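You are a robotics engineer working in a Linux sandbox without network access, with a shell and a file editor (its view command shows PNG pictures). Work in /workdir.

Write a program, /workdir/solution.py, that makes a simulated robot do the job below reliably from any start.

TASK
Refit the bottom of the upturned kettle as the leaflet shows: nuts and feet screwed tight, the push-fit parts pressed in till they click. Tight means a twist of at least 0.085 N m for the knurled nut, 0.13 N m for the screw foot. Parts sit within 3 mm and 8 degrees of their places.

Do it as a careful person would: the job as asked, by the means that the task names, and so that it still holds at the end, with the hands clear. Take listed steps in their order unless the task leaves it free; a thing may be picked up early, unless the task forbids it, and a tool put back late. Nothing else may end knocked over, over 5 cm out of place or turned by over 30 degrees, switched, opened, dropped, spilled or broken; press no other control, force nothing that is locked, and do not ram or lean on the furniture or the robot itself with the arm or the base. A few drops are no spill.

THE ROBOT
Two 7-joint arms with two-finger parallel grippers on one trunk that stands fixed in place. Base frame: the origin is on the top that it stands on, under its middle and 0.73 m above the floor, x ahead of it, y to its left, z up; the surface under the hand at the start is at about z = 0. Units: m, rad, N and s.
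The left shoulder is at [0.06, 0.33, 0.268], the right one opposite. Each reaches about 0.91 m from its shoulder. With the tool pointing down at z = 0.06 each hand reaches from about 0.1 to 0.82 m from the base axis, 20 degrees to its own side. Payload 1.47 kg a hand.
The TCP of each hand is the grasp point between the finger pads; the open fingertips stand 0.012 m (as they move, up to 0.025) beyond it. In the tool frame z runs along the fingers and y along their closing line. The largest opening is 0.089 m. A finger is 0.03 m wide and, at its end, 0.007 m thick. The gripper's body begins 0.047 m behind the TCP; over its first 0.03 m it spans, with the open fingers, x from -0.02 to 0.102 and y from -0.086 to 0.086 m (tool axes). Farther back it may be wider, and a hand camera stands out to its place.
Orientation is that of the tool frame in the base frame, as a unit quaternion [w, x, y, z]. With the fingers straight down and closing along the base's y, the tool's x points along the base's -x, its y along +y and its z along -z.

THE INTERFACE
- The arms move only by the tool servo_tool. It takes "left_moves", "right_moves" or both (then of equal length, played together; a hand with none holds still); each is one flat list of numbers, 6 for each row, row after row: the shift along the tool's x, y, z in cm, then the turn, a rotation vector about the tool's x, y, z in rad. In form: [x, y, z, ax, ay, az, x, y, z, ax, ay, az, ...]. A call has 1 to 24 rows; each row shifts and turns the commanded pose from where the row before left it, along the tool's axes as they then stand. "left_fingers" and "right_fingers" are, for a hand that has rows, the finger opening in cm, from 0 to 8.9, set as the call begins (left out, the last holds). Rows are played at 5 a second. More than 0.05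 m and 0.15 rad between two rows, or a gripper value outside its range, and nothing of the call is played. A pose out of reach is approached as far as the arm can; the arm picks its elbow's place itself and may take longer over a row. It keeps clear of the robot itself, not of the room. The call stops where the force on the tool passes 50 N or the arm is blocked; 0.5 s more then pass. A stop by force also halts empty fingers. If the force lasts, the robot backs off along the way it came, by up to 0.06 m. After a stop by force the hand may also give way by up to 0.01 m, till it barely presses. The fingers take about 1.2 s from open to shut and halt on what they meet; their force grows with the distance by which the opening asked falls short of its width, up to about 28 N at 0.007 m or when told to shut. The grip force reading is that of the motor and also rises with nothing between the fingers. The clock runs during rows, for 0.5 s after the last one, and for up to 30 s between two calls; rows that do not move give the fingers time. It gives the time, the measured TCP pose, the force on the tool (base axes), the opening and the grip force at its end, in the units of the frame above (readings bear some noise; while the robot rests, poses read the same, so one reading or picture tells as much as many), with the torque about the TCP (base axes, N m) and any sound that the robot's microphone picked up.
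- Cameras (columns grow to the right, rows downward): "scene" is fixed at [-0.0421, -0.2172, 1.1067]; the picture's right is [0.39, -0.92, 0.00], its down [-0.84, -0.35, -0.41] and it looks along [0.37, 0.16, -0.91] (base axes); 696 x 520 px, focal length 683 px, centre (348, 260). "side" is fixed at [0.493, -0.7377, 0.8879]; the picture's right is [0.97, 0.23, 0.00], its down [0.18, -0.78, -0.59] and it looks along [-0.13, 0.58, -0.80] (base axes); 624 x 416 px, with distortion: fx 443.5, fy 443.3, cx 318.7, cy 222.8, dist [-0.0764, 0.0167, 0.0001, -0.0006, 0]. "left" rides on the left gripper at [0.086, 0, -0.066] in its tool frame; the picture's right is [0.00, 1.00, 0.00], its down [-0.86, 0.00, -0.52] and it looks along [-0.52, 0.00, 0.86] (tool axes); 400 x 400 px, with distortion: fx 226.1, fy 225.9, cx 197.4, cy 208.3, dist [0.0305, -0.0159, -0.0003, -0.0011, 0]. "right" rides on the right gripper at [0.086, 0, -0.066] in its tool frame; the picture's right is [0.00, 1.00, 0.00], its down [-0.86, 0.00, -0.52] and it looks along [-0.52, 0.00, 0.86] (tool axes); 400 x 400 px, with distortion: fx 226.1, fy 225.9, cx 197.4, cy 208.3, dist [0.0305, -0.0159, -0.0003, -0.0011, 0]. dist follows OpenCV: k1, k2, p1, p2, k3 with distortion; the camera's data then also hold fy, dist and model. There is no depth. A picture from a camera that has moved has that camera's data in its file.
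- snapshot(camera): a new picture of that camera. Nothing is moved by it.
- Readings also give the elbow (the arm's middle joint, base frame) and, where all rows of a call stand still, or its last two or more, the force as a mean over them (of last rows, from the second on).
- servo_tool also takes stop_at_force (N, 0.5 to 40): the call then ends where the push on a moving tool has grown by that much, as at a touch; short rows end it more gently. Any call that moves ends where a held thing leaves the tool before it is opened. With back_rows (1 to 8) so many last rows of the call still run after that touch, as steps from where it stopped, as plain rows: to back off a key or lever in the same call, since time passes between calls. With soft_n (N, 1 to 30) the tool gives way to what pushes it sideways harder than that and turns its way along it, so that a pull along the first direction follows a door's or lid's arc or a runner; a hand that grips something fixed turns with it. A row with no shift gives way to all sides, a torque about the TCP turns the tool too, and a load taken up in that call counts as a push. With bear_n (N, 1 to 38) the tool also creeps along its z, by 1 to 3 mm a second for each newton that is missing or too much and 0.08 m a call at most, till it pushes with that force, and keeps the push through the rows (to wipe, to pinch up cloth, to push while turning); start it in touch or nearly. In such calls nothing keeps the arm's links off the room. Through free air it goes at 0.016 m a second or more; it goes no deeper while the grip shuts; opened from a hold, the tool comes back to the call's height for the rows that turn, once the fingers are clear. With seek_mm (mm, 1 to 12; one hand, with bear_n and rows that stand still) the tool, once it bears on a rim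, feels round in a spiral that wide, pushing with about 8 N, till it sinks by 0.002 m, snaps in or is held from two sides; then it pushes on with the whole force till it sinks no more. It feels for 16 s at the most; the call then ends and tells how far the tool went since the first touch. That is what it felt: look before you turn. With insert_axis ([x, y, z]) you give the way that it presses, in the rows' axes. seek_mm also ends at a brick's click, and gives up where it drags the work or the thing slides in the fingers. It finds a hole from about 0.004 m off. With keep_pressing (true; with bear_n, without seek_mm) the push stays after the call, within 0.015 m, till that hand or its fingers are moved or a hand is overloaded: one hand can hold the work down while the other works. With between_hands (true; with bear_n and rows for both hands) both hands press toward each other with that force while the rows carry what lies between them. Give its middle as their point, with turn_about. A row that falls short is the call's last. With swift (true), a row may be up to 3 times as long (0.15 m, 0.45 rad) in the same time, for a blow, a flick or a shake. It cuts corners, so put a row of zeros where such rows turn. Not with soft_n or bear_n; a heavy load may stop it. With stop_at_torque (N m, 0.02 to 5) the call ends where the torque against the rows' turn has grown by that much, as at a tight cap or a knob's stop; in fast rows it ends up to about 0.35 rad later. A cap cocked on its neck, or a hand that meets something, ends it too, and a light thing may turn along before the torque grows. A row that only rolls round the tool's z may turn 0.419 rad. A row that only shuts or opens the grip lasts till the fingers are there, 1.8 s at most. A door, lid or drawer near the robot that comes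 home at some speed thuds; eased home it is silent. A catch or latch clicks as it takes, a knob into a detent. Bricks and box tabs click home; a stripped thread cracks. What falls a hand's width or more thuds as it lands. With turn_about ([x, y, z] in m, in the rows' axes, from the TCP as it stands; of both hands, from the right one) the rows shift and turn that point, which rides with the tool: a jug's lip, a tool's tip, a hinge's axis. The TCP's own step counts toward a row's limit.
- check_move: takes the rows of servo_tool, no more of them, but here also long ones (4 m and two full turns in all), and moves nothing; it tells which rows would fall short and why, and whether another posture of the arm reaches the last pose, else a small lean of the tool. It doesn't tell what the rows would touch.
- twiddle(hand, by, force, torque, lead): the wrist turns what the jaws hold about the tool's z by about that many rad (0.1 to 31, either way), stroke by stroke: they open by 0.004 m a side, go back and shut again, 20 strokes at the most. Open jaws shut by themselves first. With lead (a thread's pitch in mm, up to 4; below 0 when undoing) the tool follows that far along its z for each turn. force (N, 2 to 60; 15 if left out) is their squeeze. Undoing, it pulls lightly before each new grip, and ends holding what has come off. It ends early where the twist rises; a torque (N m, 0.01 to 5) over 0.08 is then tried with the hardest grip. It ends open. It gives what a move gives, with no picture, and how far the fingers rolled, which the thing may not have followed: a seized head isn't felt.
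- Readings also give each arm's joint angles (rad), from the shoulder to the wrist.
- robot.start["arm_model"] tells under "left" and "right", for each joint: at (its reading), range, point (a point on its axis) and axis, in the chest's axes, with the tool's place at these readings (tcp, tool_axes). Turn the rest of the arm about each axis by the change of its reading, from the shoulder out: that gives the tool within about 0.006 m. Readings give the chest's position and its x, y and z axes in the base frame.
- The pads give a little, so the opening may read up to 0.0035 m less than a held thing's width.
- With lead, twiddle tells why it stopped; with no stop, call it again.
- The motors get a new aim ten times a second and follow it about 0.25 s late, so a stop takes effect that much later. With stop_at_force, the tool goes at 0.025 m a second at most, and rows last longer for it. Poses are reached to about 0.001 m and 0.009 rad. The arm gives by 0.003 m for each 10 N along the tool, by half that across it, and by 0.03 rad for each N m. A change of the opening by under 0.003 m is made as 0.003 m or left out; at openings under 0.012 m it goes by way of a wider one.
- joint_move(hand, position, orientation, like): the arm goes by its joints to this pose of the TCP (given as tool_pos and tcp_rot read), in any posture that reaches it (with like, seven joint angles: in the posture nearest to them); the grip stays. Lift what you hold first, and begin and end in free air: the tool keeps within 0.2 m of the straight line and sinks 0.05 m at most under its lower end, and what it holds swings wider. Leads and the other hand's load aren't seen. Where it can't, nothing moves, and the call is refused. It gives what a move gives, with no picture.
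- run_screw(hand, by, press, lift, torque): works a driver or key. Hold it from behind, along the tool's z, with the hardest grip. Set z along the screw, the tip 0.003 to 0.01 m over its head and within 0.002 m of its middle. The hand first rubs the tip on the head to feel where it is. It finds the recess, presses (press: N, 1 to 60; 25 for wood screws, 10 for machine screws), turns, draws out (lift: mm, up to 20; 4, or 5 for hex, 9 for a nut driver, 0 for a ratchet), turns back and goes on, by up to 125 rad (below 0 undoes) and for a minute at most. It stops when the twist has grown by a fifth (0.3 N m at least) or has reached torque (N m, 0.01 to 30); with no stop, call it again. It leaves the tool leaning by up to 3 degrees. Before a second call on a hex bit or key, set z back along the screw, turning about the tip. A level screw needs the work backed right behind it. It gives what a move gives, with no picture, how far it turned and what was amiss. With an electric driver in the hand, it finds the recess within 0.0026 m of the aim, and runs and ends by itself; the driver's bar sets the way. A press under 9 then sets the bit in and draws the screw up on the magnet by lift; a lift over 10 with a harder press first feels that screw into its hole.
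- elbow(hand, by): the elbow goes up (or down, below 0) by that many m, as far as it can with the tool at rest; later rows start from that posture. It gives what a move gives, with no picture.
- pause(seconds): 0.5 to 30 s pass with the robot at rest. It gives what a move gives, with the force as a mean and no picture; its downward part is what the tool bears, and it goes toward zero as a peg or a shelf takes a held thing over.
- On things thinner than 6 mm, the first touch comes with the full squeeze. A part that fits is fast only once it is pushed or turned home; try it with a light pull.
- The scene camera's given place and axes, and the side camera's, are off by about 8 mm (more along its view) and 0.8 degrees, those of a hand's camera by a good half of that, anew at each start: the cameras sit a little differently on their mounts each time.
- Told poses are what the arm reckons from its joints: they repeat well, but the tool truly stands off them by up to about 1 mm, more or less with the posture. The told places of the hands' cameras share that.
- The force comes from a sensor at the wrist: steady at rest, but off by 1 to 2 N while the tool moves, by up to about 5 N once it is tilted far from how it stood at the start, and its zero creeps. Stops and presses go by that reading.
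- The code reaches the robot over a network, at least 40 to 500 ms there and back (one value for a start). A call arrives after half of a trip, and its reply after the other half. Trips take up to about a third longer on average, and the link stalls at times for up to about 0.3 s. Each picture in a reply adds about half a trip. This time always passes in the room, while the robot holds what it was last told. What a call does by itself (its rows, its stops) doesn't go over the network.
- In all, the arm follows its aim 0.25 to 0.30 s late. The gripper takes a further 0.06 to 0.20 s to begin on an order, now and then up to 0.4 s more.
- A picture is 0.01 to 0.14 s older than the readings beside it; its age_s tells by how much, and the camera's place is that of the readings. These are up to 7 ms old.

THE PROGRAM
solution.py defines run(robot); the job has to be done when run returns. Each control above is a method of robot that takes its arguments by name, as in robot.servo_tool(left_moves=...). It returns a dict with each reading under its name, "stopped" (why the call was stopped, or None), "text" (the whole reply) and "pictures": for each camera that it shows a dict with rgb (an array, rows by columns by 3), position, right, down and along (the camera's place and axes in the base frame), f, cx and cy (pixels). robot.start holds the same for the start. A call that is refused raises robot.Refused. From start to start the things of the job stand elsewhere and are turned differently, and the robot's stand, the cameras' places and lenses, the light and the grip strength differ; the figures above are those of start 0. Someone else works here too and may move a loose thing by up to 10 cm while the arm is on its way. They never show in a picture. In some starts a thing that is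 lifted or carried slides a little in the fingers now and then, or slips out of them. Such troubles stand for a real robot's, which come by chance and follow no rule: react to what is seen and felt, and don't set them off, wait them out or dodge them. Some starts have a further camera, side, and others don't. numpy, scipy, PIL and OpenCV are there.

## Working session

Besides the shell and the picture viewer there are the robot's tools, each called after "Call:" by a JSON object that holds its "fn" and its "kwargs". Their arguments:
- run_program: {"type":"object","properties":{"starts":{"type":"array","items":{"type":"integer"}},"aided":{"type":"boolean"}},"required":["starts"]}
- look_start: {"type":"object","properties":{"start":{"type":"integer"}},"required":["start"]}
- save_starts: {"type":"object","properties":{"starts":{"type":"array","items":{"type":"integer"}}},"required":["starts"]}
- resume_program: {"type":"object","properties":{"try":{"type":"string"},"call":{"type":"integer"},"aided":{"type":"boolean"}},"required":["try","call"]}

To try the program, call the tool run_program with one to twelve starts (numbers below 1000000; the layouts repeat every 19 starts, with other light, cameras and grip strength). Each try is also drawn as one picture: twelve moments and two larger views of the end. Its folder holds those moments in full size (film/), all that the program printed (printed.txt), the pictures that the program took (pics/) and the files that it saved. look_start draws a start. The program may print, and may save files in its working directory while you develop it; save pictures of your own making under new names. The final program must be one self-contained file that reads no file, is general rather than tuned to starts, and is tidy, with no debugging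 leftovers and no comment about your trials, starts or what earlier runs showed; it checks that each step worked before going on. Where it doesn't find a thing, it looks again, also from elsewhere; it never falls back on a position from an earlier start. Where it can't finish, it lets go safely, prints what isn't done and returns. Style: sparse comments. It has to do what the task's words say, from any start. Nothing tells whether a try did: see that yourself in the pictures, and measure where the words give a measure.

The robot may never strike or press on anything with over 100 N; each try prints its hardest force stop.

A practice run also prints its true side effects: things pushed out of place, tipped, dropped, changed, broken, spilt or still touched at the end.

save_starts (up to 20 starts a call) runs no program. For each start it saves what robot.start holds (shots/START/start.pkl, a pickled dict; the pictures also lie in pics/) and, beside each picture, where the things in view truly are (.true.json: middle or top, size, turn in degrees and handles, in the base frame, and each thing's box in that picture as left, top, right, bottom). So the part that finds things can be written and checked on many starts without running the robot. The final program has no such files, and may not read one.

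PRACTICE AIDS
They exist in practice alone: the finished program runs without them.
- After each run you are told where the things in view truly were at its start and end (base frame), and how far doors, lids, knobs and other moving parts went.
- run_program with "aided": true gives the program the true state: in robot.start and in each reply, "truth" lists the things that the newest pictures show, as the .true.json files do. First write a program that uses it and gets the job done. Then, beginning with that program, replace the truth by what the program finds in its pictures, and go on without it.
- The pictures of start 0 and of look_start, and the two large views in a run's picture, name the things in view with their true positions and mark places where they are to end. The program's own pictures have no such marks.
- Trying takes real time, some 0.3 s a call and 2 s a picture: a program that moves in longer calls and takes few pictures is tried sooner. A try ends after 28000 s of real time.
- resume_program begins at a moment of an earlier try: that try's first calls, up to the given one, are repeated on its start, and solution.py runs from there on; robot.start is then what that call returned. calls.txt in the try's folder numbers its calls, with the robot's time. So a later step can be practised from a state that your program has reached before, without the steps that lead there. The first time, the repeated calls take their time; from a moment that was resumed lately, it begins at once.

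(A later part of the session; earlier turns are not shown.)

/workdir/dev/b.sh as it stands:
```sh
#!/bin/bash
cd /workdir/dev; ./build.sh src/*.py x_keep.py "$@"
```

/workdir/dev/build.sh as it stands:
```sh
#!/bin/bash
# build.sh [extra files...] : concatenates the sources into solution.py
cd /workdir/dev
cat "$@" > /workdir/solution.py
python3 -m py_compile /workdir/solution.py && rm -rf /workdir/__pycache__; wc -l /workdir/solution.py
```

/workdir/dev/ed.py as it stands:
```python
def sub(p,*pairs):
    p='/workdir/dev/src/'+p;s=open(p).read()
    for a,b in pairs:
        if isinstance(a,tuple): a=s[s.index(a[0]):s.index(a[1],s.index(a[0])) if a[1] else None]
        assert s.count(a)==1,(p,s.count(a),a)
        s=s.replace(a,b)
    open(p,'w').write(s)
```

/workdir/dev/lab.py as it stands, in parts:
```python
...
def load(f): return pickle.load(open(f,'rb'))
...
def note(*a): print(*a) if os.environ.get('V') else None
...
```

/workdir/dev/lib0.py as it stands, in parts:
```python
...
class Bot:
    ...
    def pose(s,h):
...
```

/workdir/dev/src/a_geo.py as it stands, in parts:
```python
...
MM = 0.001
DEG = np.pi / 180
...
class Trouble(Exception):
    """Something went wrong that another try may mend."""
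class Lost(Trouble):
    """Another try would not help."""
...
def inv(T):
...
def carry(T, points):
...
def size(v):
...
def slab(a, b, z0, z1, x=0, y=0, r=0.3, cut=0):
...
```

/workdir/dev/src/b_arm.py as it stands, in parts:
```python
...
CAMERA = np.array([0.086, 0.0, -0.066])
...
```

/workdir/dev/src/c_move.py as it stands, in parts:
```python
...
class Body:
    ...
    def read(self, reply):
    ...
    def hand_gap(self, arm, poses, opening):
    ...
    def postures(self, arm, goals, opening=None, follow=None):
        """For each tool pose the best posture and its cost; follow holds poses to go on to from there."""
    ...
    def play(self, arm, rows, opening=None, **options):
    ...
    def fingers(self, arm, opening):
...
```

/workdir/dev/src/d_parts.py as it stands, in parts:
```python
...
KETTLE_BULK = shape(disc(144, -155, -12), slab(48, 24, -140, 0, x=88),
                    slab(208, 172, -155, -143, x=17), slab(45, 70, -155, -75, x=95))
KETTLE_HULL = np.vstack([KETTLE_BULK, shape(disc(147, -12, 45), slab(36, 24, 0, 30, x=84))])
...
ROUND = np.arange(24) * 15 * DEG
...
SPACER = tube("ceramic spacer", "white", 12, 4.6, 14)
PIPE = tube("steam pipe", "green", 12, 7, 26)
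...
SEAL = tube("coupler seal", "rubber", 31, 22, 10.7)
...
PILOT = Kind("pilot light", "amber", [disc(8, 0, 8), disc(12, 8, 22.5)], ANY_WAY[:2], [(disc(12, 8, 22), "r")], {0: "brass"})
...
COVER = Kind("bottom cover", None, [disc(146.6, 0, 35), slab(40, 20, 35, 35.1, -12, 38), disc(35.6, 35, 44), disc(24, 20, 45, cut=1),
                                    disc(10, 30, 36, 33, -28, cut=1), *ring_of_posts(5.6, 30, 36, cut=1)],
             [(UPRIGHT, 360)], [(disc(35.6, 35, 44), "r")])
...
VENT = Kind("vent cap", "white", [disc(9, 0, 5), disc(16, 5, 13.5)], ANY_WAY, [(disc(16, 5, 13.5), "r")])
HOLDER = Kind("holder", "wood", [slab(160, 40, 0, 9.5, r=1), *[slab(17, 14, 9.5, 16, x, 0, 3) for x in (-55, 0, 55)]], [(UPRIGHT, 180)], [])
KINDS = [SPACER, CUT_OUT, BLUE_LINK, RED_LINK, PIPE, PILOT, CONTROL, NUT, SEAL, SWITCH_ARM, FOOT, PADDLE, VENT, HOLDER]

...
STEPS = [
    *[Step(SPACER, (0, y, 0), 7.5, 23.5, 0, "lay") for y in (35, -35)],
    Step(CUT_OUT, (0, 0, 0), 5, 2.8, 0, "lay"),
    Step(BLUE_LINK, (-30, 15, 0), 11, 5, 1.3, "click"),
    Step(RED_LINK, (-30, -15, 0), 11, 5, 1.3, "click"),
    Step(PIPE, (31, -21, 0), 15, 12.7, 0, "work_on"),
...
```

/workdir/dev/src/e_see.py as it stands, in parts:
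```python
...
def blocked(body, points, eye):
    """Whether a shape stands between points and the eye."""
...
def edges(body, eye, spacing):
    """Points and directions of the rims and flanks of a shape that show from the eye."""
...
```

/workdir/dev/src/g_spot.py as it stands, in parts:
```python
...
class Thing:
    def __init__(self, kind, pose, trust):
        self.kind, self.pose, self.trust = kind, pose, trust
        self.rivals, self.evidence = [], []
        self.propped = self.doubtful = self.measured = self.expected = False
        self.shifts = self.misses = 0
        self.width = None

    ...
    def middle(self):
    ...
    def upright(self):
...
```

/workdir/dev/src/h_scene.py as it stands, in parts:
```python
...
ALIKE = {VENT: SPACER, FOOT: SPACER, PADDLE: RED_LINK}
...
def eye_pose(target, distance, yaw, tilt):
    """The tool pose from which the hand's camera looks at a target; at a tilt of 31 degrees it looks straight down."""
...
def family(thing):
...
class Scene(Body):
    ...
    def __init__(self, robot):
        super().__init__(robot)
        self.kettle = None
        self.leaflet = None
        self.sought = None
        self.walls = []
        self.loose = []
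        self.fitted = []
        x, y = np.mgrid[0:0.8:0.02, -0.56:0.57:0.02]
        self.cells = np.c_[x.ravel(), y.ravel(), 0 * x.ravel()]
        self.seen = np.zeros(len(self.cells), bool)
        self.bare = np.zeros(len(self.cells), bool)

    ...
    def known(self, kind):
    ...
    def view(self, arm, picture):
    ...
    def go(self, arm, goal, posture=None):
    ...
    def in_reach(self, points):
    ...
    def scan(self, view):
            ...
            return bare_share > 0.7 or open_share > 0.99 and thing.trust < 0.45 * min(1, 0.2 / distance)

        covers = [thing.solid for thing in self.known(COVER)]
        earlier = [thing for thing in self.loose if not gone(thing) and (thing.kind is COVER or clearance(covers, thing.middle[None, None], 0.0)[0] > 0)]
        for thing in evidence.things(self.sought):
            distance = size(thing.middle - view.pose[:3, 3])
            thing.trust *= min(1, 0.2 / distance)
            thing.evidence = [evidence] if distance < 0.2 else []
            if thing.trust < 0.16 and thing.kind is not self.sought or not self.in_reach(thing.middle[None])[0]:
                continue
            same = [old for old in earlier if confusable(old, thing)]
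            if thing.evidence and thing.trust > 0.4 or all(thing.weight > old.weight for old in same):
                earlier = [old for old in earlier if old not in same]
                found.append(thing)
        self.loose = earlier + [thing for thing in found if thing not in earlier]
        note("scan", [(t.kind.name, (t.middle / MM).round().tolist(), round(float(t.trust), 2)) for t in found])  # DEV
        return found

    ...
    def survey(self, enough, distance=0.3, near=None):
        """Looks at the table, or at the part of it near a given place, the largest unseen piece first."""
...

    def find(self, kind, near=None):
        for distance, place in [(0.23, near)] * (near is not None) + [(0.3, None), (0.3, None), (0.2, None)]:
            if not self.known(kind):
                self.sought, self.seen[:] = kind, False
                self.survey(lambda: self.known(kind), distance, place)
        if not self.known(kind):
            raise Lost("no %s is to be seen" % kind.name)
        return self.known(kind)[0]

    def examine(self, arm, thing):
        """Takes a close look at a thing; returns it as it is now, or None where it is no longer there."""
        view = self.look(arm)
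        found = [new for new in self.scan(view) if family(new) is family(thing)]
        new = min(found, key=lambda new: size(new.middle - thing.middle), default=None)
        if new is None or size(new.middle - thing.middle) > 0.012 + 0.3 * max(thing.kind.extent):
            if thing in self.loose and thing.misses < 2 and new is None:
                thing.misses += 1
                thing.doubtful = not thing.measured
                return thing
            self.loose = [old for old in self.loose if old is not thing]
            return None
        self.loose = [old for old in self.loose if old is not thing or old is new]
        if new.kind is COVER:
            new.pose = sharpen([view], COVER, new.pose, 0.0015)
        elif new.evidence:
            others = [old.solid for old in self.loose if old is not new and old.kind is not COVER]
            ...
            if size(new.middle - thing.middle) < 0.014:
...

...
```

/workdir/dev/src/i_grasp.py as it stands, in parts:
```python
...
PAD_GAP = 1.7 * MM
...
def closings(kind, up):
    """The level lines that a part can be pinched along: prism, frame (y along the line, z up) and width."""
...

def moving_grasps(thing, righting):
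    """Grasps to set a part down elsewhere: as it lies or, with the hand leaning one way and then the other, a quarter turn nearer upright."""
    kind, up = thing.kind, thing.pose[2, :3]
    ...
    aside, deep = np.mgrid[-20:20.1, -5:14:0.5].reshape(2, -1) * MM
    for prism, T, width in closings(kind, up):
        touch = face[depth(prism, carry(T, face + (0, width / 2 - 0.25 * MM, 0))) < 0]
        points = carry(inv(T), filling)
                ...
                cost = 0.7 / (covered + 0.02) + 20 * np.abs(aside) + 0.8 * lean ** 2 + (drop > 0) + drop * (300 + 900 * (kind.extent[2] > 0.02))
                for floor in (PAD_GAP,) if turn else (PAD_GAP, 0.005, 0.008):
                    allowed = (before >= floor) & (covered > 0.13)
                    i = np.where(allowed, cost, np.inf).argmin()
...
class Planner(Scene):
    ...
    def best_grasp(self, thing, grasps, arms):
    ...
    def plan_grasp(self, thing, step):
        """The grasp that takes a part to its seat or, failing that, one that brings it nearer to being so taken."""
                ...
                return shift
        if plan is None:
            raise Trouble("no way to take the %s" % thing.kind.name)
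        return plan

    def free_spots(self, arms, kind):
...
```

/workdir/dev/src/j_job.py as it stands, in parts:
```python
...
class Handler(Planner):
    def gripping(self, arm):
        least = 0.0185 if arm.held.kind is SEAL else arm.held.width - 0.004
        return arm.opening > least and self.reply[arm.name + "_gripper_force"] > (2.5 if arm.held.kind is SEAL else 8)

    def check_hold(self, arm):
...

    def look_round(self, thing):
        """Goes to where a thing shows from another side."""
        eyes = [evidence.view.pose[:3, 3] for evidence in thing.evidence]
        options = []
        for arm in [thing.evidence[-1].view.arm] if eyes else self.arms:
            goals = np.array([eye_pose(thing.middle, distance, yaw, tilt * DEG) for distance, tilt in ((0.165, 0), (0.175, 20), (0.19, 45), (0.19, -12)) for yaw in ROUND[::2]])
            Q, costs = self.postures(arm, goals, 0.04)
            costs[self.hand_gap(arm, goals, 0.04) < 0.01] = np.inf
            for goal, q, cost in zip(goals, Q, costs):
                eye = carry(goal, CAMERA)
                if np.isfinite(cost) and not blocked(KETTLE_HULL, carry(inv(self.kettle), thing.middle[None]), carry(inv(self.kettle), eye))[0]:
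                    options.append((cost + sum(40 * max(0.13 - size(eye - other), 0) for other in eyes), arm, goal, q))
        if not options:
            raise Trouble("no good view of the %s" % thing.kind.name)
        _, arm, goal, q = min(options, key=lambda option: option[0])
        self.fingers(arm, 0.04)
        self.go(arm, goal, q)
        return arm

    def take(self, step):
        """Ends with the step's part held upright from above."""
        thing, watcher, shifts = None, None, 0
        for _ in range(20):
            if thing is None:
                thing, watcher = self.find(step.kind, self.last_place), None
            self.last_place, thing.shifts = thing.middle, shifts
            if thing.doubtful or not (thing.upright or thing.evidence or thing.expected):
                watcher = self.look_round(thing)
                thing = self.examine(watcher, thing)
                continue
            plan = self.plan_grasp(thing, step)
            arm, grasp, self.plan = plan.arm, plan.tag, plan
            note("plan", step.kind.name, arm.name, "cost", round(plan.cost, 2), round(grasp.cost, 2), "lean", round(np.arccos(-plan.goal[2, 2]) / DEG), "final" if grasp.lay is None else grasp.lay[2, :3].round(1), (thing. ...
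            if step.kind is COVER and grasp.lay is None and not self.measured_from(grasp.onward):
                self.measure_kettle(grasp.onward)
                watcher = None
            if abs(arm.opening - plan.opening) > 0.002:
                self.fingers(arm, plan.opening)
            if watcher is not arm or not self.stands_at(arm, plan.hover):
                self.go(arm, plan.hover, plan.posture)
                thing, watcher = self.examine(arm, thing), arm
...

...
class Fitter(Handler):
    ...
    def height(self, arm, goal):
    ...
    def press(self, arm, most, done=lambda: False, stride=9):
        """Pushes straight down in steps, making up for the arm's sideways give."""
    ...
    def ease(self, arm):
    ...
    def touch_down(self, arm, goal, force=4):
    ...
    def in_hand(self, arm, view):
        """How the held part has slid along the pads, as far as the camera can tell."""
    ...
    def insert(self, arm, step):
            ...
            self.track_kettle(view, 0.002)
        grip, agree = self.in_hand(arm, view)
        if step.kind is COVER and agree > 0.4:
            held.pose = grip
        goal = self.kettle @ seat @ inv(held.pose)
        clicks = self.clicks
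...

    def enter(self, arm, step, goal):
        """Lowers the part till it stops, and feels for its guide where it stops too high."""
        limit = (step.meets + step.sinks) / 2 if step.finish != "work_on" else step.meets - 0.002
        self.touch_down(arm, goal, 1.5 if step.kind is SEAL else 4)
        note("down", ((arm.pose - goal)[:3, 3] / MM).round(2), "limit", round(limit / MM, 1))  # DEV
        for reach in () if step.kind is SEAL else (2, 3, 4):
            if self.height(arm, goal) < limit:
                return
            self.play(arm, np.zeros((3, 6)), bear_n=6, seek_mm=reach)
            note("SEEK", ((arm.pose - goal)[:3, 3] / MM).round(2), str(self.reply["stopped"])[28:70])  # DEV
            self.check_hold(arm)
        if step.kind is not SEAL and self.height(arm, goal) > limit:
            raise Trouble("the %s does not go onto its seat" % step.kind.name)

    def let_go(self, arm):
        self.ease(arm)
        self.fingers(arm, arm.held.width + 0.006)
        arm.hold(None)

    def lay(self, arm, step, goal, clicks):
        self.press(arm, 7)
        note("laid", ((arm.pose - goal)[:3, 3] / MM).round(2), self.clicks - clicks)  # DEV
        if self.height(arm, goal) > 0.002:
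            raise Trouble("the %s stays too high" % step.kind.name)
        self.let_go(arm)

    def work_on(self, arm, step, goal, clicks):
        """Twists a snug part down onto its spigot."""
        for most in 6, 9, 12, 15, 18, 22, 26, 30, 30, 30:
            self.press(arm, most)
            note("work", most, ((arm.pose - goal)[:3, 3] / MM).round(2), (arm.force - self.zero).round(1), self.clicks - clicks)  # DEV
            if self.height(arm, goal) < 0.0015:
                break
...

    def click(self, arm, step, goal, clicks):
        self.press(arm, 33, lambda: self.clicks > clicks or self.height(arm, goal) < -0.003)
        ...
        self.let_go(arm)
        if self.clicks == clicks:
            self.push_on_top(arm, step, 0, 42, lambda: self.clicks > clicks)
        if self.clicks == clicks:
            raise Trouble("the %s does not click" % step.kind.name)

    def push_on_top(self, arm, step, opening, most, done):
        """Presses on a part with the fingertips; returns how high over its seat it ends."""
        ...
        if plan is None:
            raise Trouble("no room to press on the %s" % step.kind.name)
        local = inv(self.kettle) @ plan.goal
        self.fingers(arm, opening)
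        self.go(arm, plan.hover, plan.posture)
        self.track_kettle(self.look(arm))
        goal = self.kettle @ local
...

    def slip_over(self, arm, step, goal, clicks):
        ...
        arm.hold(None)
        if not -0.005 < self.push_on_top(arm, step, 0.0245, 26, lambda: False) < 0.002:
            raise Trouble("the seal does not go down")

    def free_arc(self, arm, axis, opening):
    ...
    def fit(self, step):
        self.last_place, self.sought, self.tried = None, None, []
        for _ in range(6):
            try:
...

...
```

View /tmp/a.png

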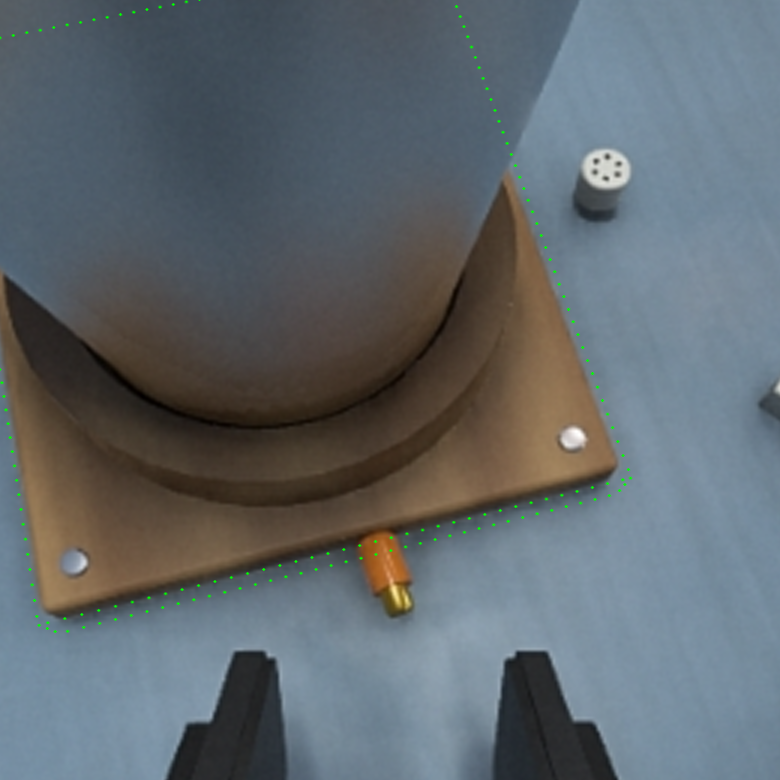

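```bash
cd /workdir; python - <<'E'
import sys; sys.path.insert(0,'dev')
from ed import sub
sub('d_parts.py',("slab(208, 172, -155, -143, x=17)","slab(204, 168, -155, -143, x=17)"))
sub('i_grasp.py',
 ("def moving_grasps(thing, righting):\n    \"\"\"Grasps to set a part down elsewhere: as it lies or, with the hand leaning one way and then the other, a quarter turn nearer upright.\"\"\"",
  "def moving_grasps(thing, righting, cramped=False):\n    \"\"\"Grasps to set a part down elsewhere: as it lies or, with the hand leaning one way and then the other,\n    a quarter turn nearer upright. For a cramped place there are also grasps with the pads' edges.\"\"\""),
 ("""    for prism, T, width in closings(kind, up):
        touch""","""    zones = np.digitize(aside, (-0.012, -0.006, 0.006, 0.012)) * 2 + (deep > 0.003) if cramped else 0 * aside
    for prism, T, width in closings(kind, up):
        touch"""),
 ("""                for floor in (PAD_GAP,) if turn else (PAD_GAP, 0.005, 0.008):
                    allowed = (before >= floor) & (covered > 0.13)""","""                cost += 3 * (kind is PILOT and width > 0.02)
                for floor, zone in itertools.product((PAD_GAP,) if turn or cramped else (PAD_GAP, 0.005, 0.008), set(zones)):
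                    allowed = (before >= floor) & (covered > 0.13) & (zones == zone)"""),
 ("""        if plan is None:
            raise Trouble("no way to take the %s" % thing.kind.name)
        return plan
""","""        return plan or self.best_grasp(thing, moving_grasps(thing, False, True), self.arms)
"""))
sub('h_scene.py',
 ("        self.sought = None\n","        self.sought = None\n        self.refuted = []\n"),
 ("""            if thing.trust < 0.16 and thing.kind is not self.sought or not self.in_reach(thing.middle[None])[0]:
                continue
""","""            thing.doubtful = thing.trust < 0.16
            if thing.doubtful and (thing.kind is not self.sought or any(size(thing.middle - place) < 0.015 for place in self.refuted)):
                continue
            if not self.in_reach(thing.middle[None])[0]:
                continue
"""),
 (("    def find(self","    def examine("),'''    def look_round(self, thing):
        """Goes to where a thing shows from another side."""
        eyes = [evidence.view.pose[:3, 3] for evidence in thing.evidence] + thing.eyes
        options = []
        for arm in [thing.evidence[-1].view.arm] if thing.evidence else self.arms:
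            goals = np.array([eye_pose(thing.middle, distance, yaw, tilt * DEG) for yaw in ROUND[::2]
                              for distance, tilt in ((0.165, 0), (0.175, 20), (0.19, 45), (0.19, -12))])
            Q, costs = self.postures(arm, goals, 0.04)
            costs[self.hand_gap(arm, goals, 0.04) < 0.01] = np.inf
            for goal, q, cost in zip(goals, Q, costs):
                eye = carry(goal, CAMERA)
                if np.isfinite(cost) and not blocked(KETTLE_HULL, carry(inv(self.kettle), thing.middle[None]), carry(inv(self.kettle), eye))[0]:
                    options.append((cost + sum(40 * max(0.13 - size(eye - other), 0) for other in eyes), arm, goal, q))
        if not options:
            self.dismiss(thing)
            raise Trouble("no good view of the %s" % thing.kind.name)
        _, arm, goal, q = min(options, key=lambda option: option[0])
        thing.eyes.append(carry(goal, CAMERA))
        self.fingers(arm, 0.04)
        self.go(arm, goal, q)
        return arm

    def dismiss(self, thing):
        self.loose = [old for old in self.loose if old is not thing]
        self.refuted.append(thing.middle)

    def check_alike(self, kind):
        """Looks closely at what may have been mistaken for something else from afar."""
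        alike = [thing for thing in self.loose if ALIKE.get(kind, kind) is family(thing) and not thing.measured]
        needed = [step.kind for step in STEPS[len(self.fitted):]]
        for thing in sorted(alike, key=lambda thing: (needed.count(thing.kind) - len(self.known(thing.kind)), thing.trust)):
            if not self.known(kind) and thing in self.loose:
                self.examine(self.look_round(thing), thing)

    def find(self, kind, near=None):
        for distance, place in [(0.23, near)] * (near is not None) + [(0.3, None), (0.3, None), (0.2, None)]:
            if place is None:
                self.check_alike(kind)
            if not self.known(kind):
                self.sought, self.seen[:] = kind, False
                self.survey(lambda: self.known(kind), distance, place)
        if not self.known(kind):
            raise Lost("no %s is to be seen" % kind.name)
        return self.known(kind)[0]

'''),
 ("""            self.loose = [old for old in self.loose if old is not thing]
            return None
""","""            self.dismiss(thing)
            return None
"""))
sub('g_spot.py',("self.rivals, self.evidence = [], []","self.rivals, self.evidence, self.eyes = [], [], []"))
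sub('j_job.py',
 (("    def look_round(self","    def take("),""),
 ("""        thing, watcher, shifts = None, None, 0
""","""        thing, watcher, shifts, looks = None, None, 0, 0
"""),
 ("""            if thing.doubtful or not (thing.upright or thing.evidence or thing.expected):
                watcher = self.look_round(thing)
                thing = self.examine(watcher, thing)
                continue
            plan = self.plan_grasp(thing, step)
""","""            unsure = thing.doubtful or not (thing.upright or thing.evidence or thing.expected)
            plan = None if unsure else self.plan_grasp(thing, step)
            looks = looks + 1 if plan is None and not unsure else looks
            if looks > 2:
                self.dismiss(thing)
                raise Trouble("no way to take the %s" % thing.kind.name)
            if plan is None:
                watcher = self.look_round(thing)
                thing = self.examine(watcher, thing)
                continue
"""),
 (("    def enter(self","    def let_go("),'''    def enter(self, arm, step, goal):
        """Lowers the part till it stops, and feels for its guide where it stops too high."""
        limit = (step.meets + step.sinks) / 2 if step.finish != "work_on" else step.meets - 0.002
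        self.touch_down(arm, goal, 1.5 if step.kind is SEAL else 4)
        note("down", ((arm.pose - goal)[:3, 3] / MM).round(2), "limit", round(limit / MM, 1))  # DEV
        if step.kind is SEAL:
            return
        for reach, most in (0, 10), (2, 22), (3, 26), (4, 26):
            if reach:
                self.ease(arm)
                self.play(arm, np.zeros((3, 6)), bear_n=6, seek_mm=reach)
                note("SEEK", ((arm.pose - goal)[:3, 3] / MM).round(2), str(self.reply["stopped"])[28:70])  # DEV
                self.check_hold(arm)
            if step.kind in SNUG and self.height(arm, goal) < step.meets + 0.001:
                self.twist_down(arm, goal, limit, range(7, most + 1, 3))
            if self.height(arm, goal) < limit:
                return
        raise Trouble("the %s does not go onto its seat" % step.kind.name)

    def twist_down(self, arm, goal, height, forces):
        """Works a snug round part down to a height."""
        for most in forces:
            if self.height(arm, goal) < height:
                return
            self.press(arm, most)
            note("work", most, ((arm.pose - goal)[:3, 3] / MM).round(2), (arm.force - self.zero).round(1))  # DEV
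            if self.height(arm, goal) > height:
                self.play(arm, [(0, 0, 0.02, 0, 0, turn) for turn in (0.1, -0.2, 0.1)])

'''),
 (("    def work_on(self","    def click("),'''    def work_on(self, arm, step, goal, clicks):
        self.twist_down(arm, goal, 0.0015, (6, 9, 12, 15, 18, 22, 26, 30, 30, 30))
        self.press(arm, 30)
        self.lay(arm, step, goal, clicks)

'''),
 ("""        if self.clicks == clicks:
            self.push_on_top(arm, step, 0, 42, lambda: self.clicks > clicks)
        if self.clicks == clicks:
            raise Trouble("the %s does not click" % step.kind.name)
""","""        for most in 40, 44:
            if self.clicks == clicks:
                self.push_on_top(arm, step, 0, most, lambda: self.clicks > clicks)
        if self.clicks == clicks:
            raise Lost("the %s does not click" % step.kind.name)
"""),
 ("""        local = inv(self.kettle) @ plan.goal
        self.fingers(arm, opening)
""","""        local = inv(self.kettle) @ plan.goal
        self.tried.append(plan)
        self.fingers(arm, opening)
"""),
 ("""            raise Trouble("no room to press on the %s" % step.kind.name)""","""            raise Lost("no room to press on the %s" % step.kind.name)"""),
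 ("""        if not -0.005 < self.push_on_top(arm, step, 0.0245, 26, lambda: False) < 0.002:
            raise Trouble("the seal does not go down")
""","""        for opening in 0.0245, 0.026, 0.0245, 0.027, 0.0255:
            left = self.push_on_top(arm, step, opening, 26, lambda: arm.opening < opening - 0.002)
            self.fingers(arm, 0.031)
            if left < -0.006:
                raise Trouble("the seal is not on the coupler")
            if left < 0.0015:
                return
        raise Lost("the seal does not go down")
"""),
 ("        self.last_place, self.sought, self.tried = None, None, []\n","        self.last_place, self.sought, self.tried, self.refuted = None, None, [], []\n"),
 ("""        grip, agree = self.in_hand(arm, view)
        if step.kind is COVER and agree > 0.4:
            held.pose = grip
""","""        else:
            grip, agree = self.in_hand(arm, view)
            held.pose = grip if agree > 0.4 else held.pose
"""))
sub('d_parts.py',("KINDS = [SPACER","SNUG = (PIPE, PILOT, VENT)\nKINDS = [SPACER"))
E
cat >> /tmp/r3.py <<'E'
E
time python /tmp/r3.py 2>&1 | sed -n '4,5p'; python - <<'E'
import sys;sys.path.insert(0,'/workdir/dev')
from lab import *
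for r in '033_start1','033_start6','034_start3','034_start14':
    l=open(f'/workdir/runs/{r}/log.txt').read();import re
    print(r,re.findall(r'top pressed \S+',l))
    p=load(sorted(glob.glob(f'/workdir/runs/{r}/v*.pkl'))[-45]);print([(q['centre'],q['tilt']) for q in p['truth'] if 'seal' in q['name']])
E
```

```text
pilot light [404.  60.   6.] z[0. 1. 0.] 0.30 [404.3  59.6   6. ] -39.654097460543625 [{'name': 'pilot light', 'centre': [0.404, 0.059, 0.006], 'size': [0.012, 0.012, 0.024], 'yaw': -41.0, 'tilt': 91, 'foot_top_z': [-0.001, 0.013]}]
left 8.753391804884876 2.26532171818673 [-0.553 -0.667 -0.5  ] [0. 1. 0.]
033_start1 ['top pressed -2.46']
[([0.456, -0.068, 0.177], 0)]
033_start6 ['top pressed -2.26']
[([0.455, -0.068, 0.177], 0)]
034_start3 ['top pressed -0.86']
[([0.456, -0.068, 0.177], 0)]
034_start14 ['top pressed -1.36']
[([0.406, -0.07, 0.177], 0)]
real	0m11.726s
user	0m11.317s
sys	0m0.278s
```

```bash
cd /workdir; python - <<'E'
import sys; sys.path.insert(0,'dev')
from ed import sub
sub('j_job.py',
 ("        for opening in 0.0245, 0.026, 0.0245, 0.027, 0.0255:\n","        for count, opening in enumerate((0.0245, 0.026, 0.0245, 0.027, 0.0255)):\n"),
 ("            if left < 0.0015:\n","            if left < (0.0015 if count else 0.0005):\n"),
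 ("""        least = 0.0185 if arm.held.kind is SEAL else arm.held.width - 0.004
        return arm.opening > least and self.reply[arm.name + "_gripper_force"] > (2.5 if arm.held.kind is SEAL else 8)
""","""        width, force = (0.013, 2.5) if arm.held.kind is SEAL else (arm.held.width - 0.004, 8)
        return arm.opening > width and self.reply[arm.name + "_gripper_force"] > force
"""))
E
dev/b.sh; grep -c . solution.py; grep -h "w 2[01]\.[0-9] g" runs/03[34]_*/calls_dev.txt | awk '{for(i=1;i<NF;i++) if($i=="g" && $(i+1)<6 && $(i+1)>0.5) printf "%s ", $(i+1)}' | cut -c1-700
```

```text
2176 /workdir/solution.py
1854
4.7 4.5 4.1 4.3 4.8 4.9 4.6 5.1 5.2 4.5 4.9 4.2 4.8 3.9 4.2 3.9 4.0 4.3 3.4 4.1 4.6 4.2 4.1 4.5 3.8 3.7 2.9 3.2 3.8 3.5 4.2 3.9 3.9 4.2 4.0 3.9 4.3 4.0 3.9 3.8 3.3 3.6 3.6 3.7 3.3 3.8 4.1 1.5 1.5 3.4 3.3 3.7 4.1 4.0 3.5 3.6 3.9 3.5 3.7 4.0 3.4 4.0 3.6 3.6 3.2 3.6 3.5 4.0 3.7 4.1 3.8 3.9 3.9 3.8 4.4 3.5 3.7 1.8 4.3 4.8 4.4 4.5 3.9 4.7 4.3 4.1 4.3 4.8 4.2 
```

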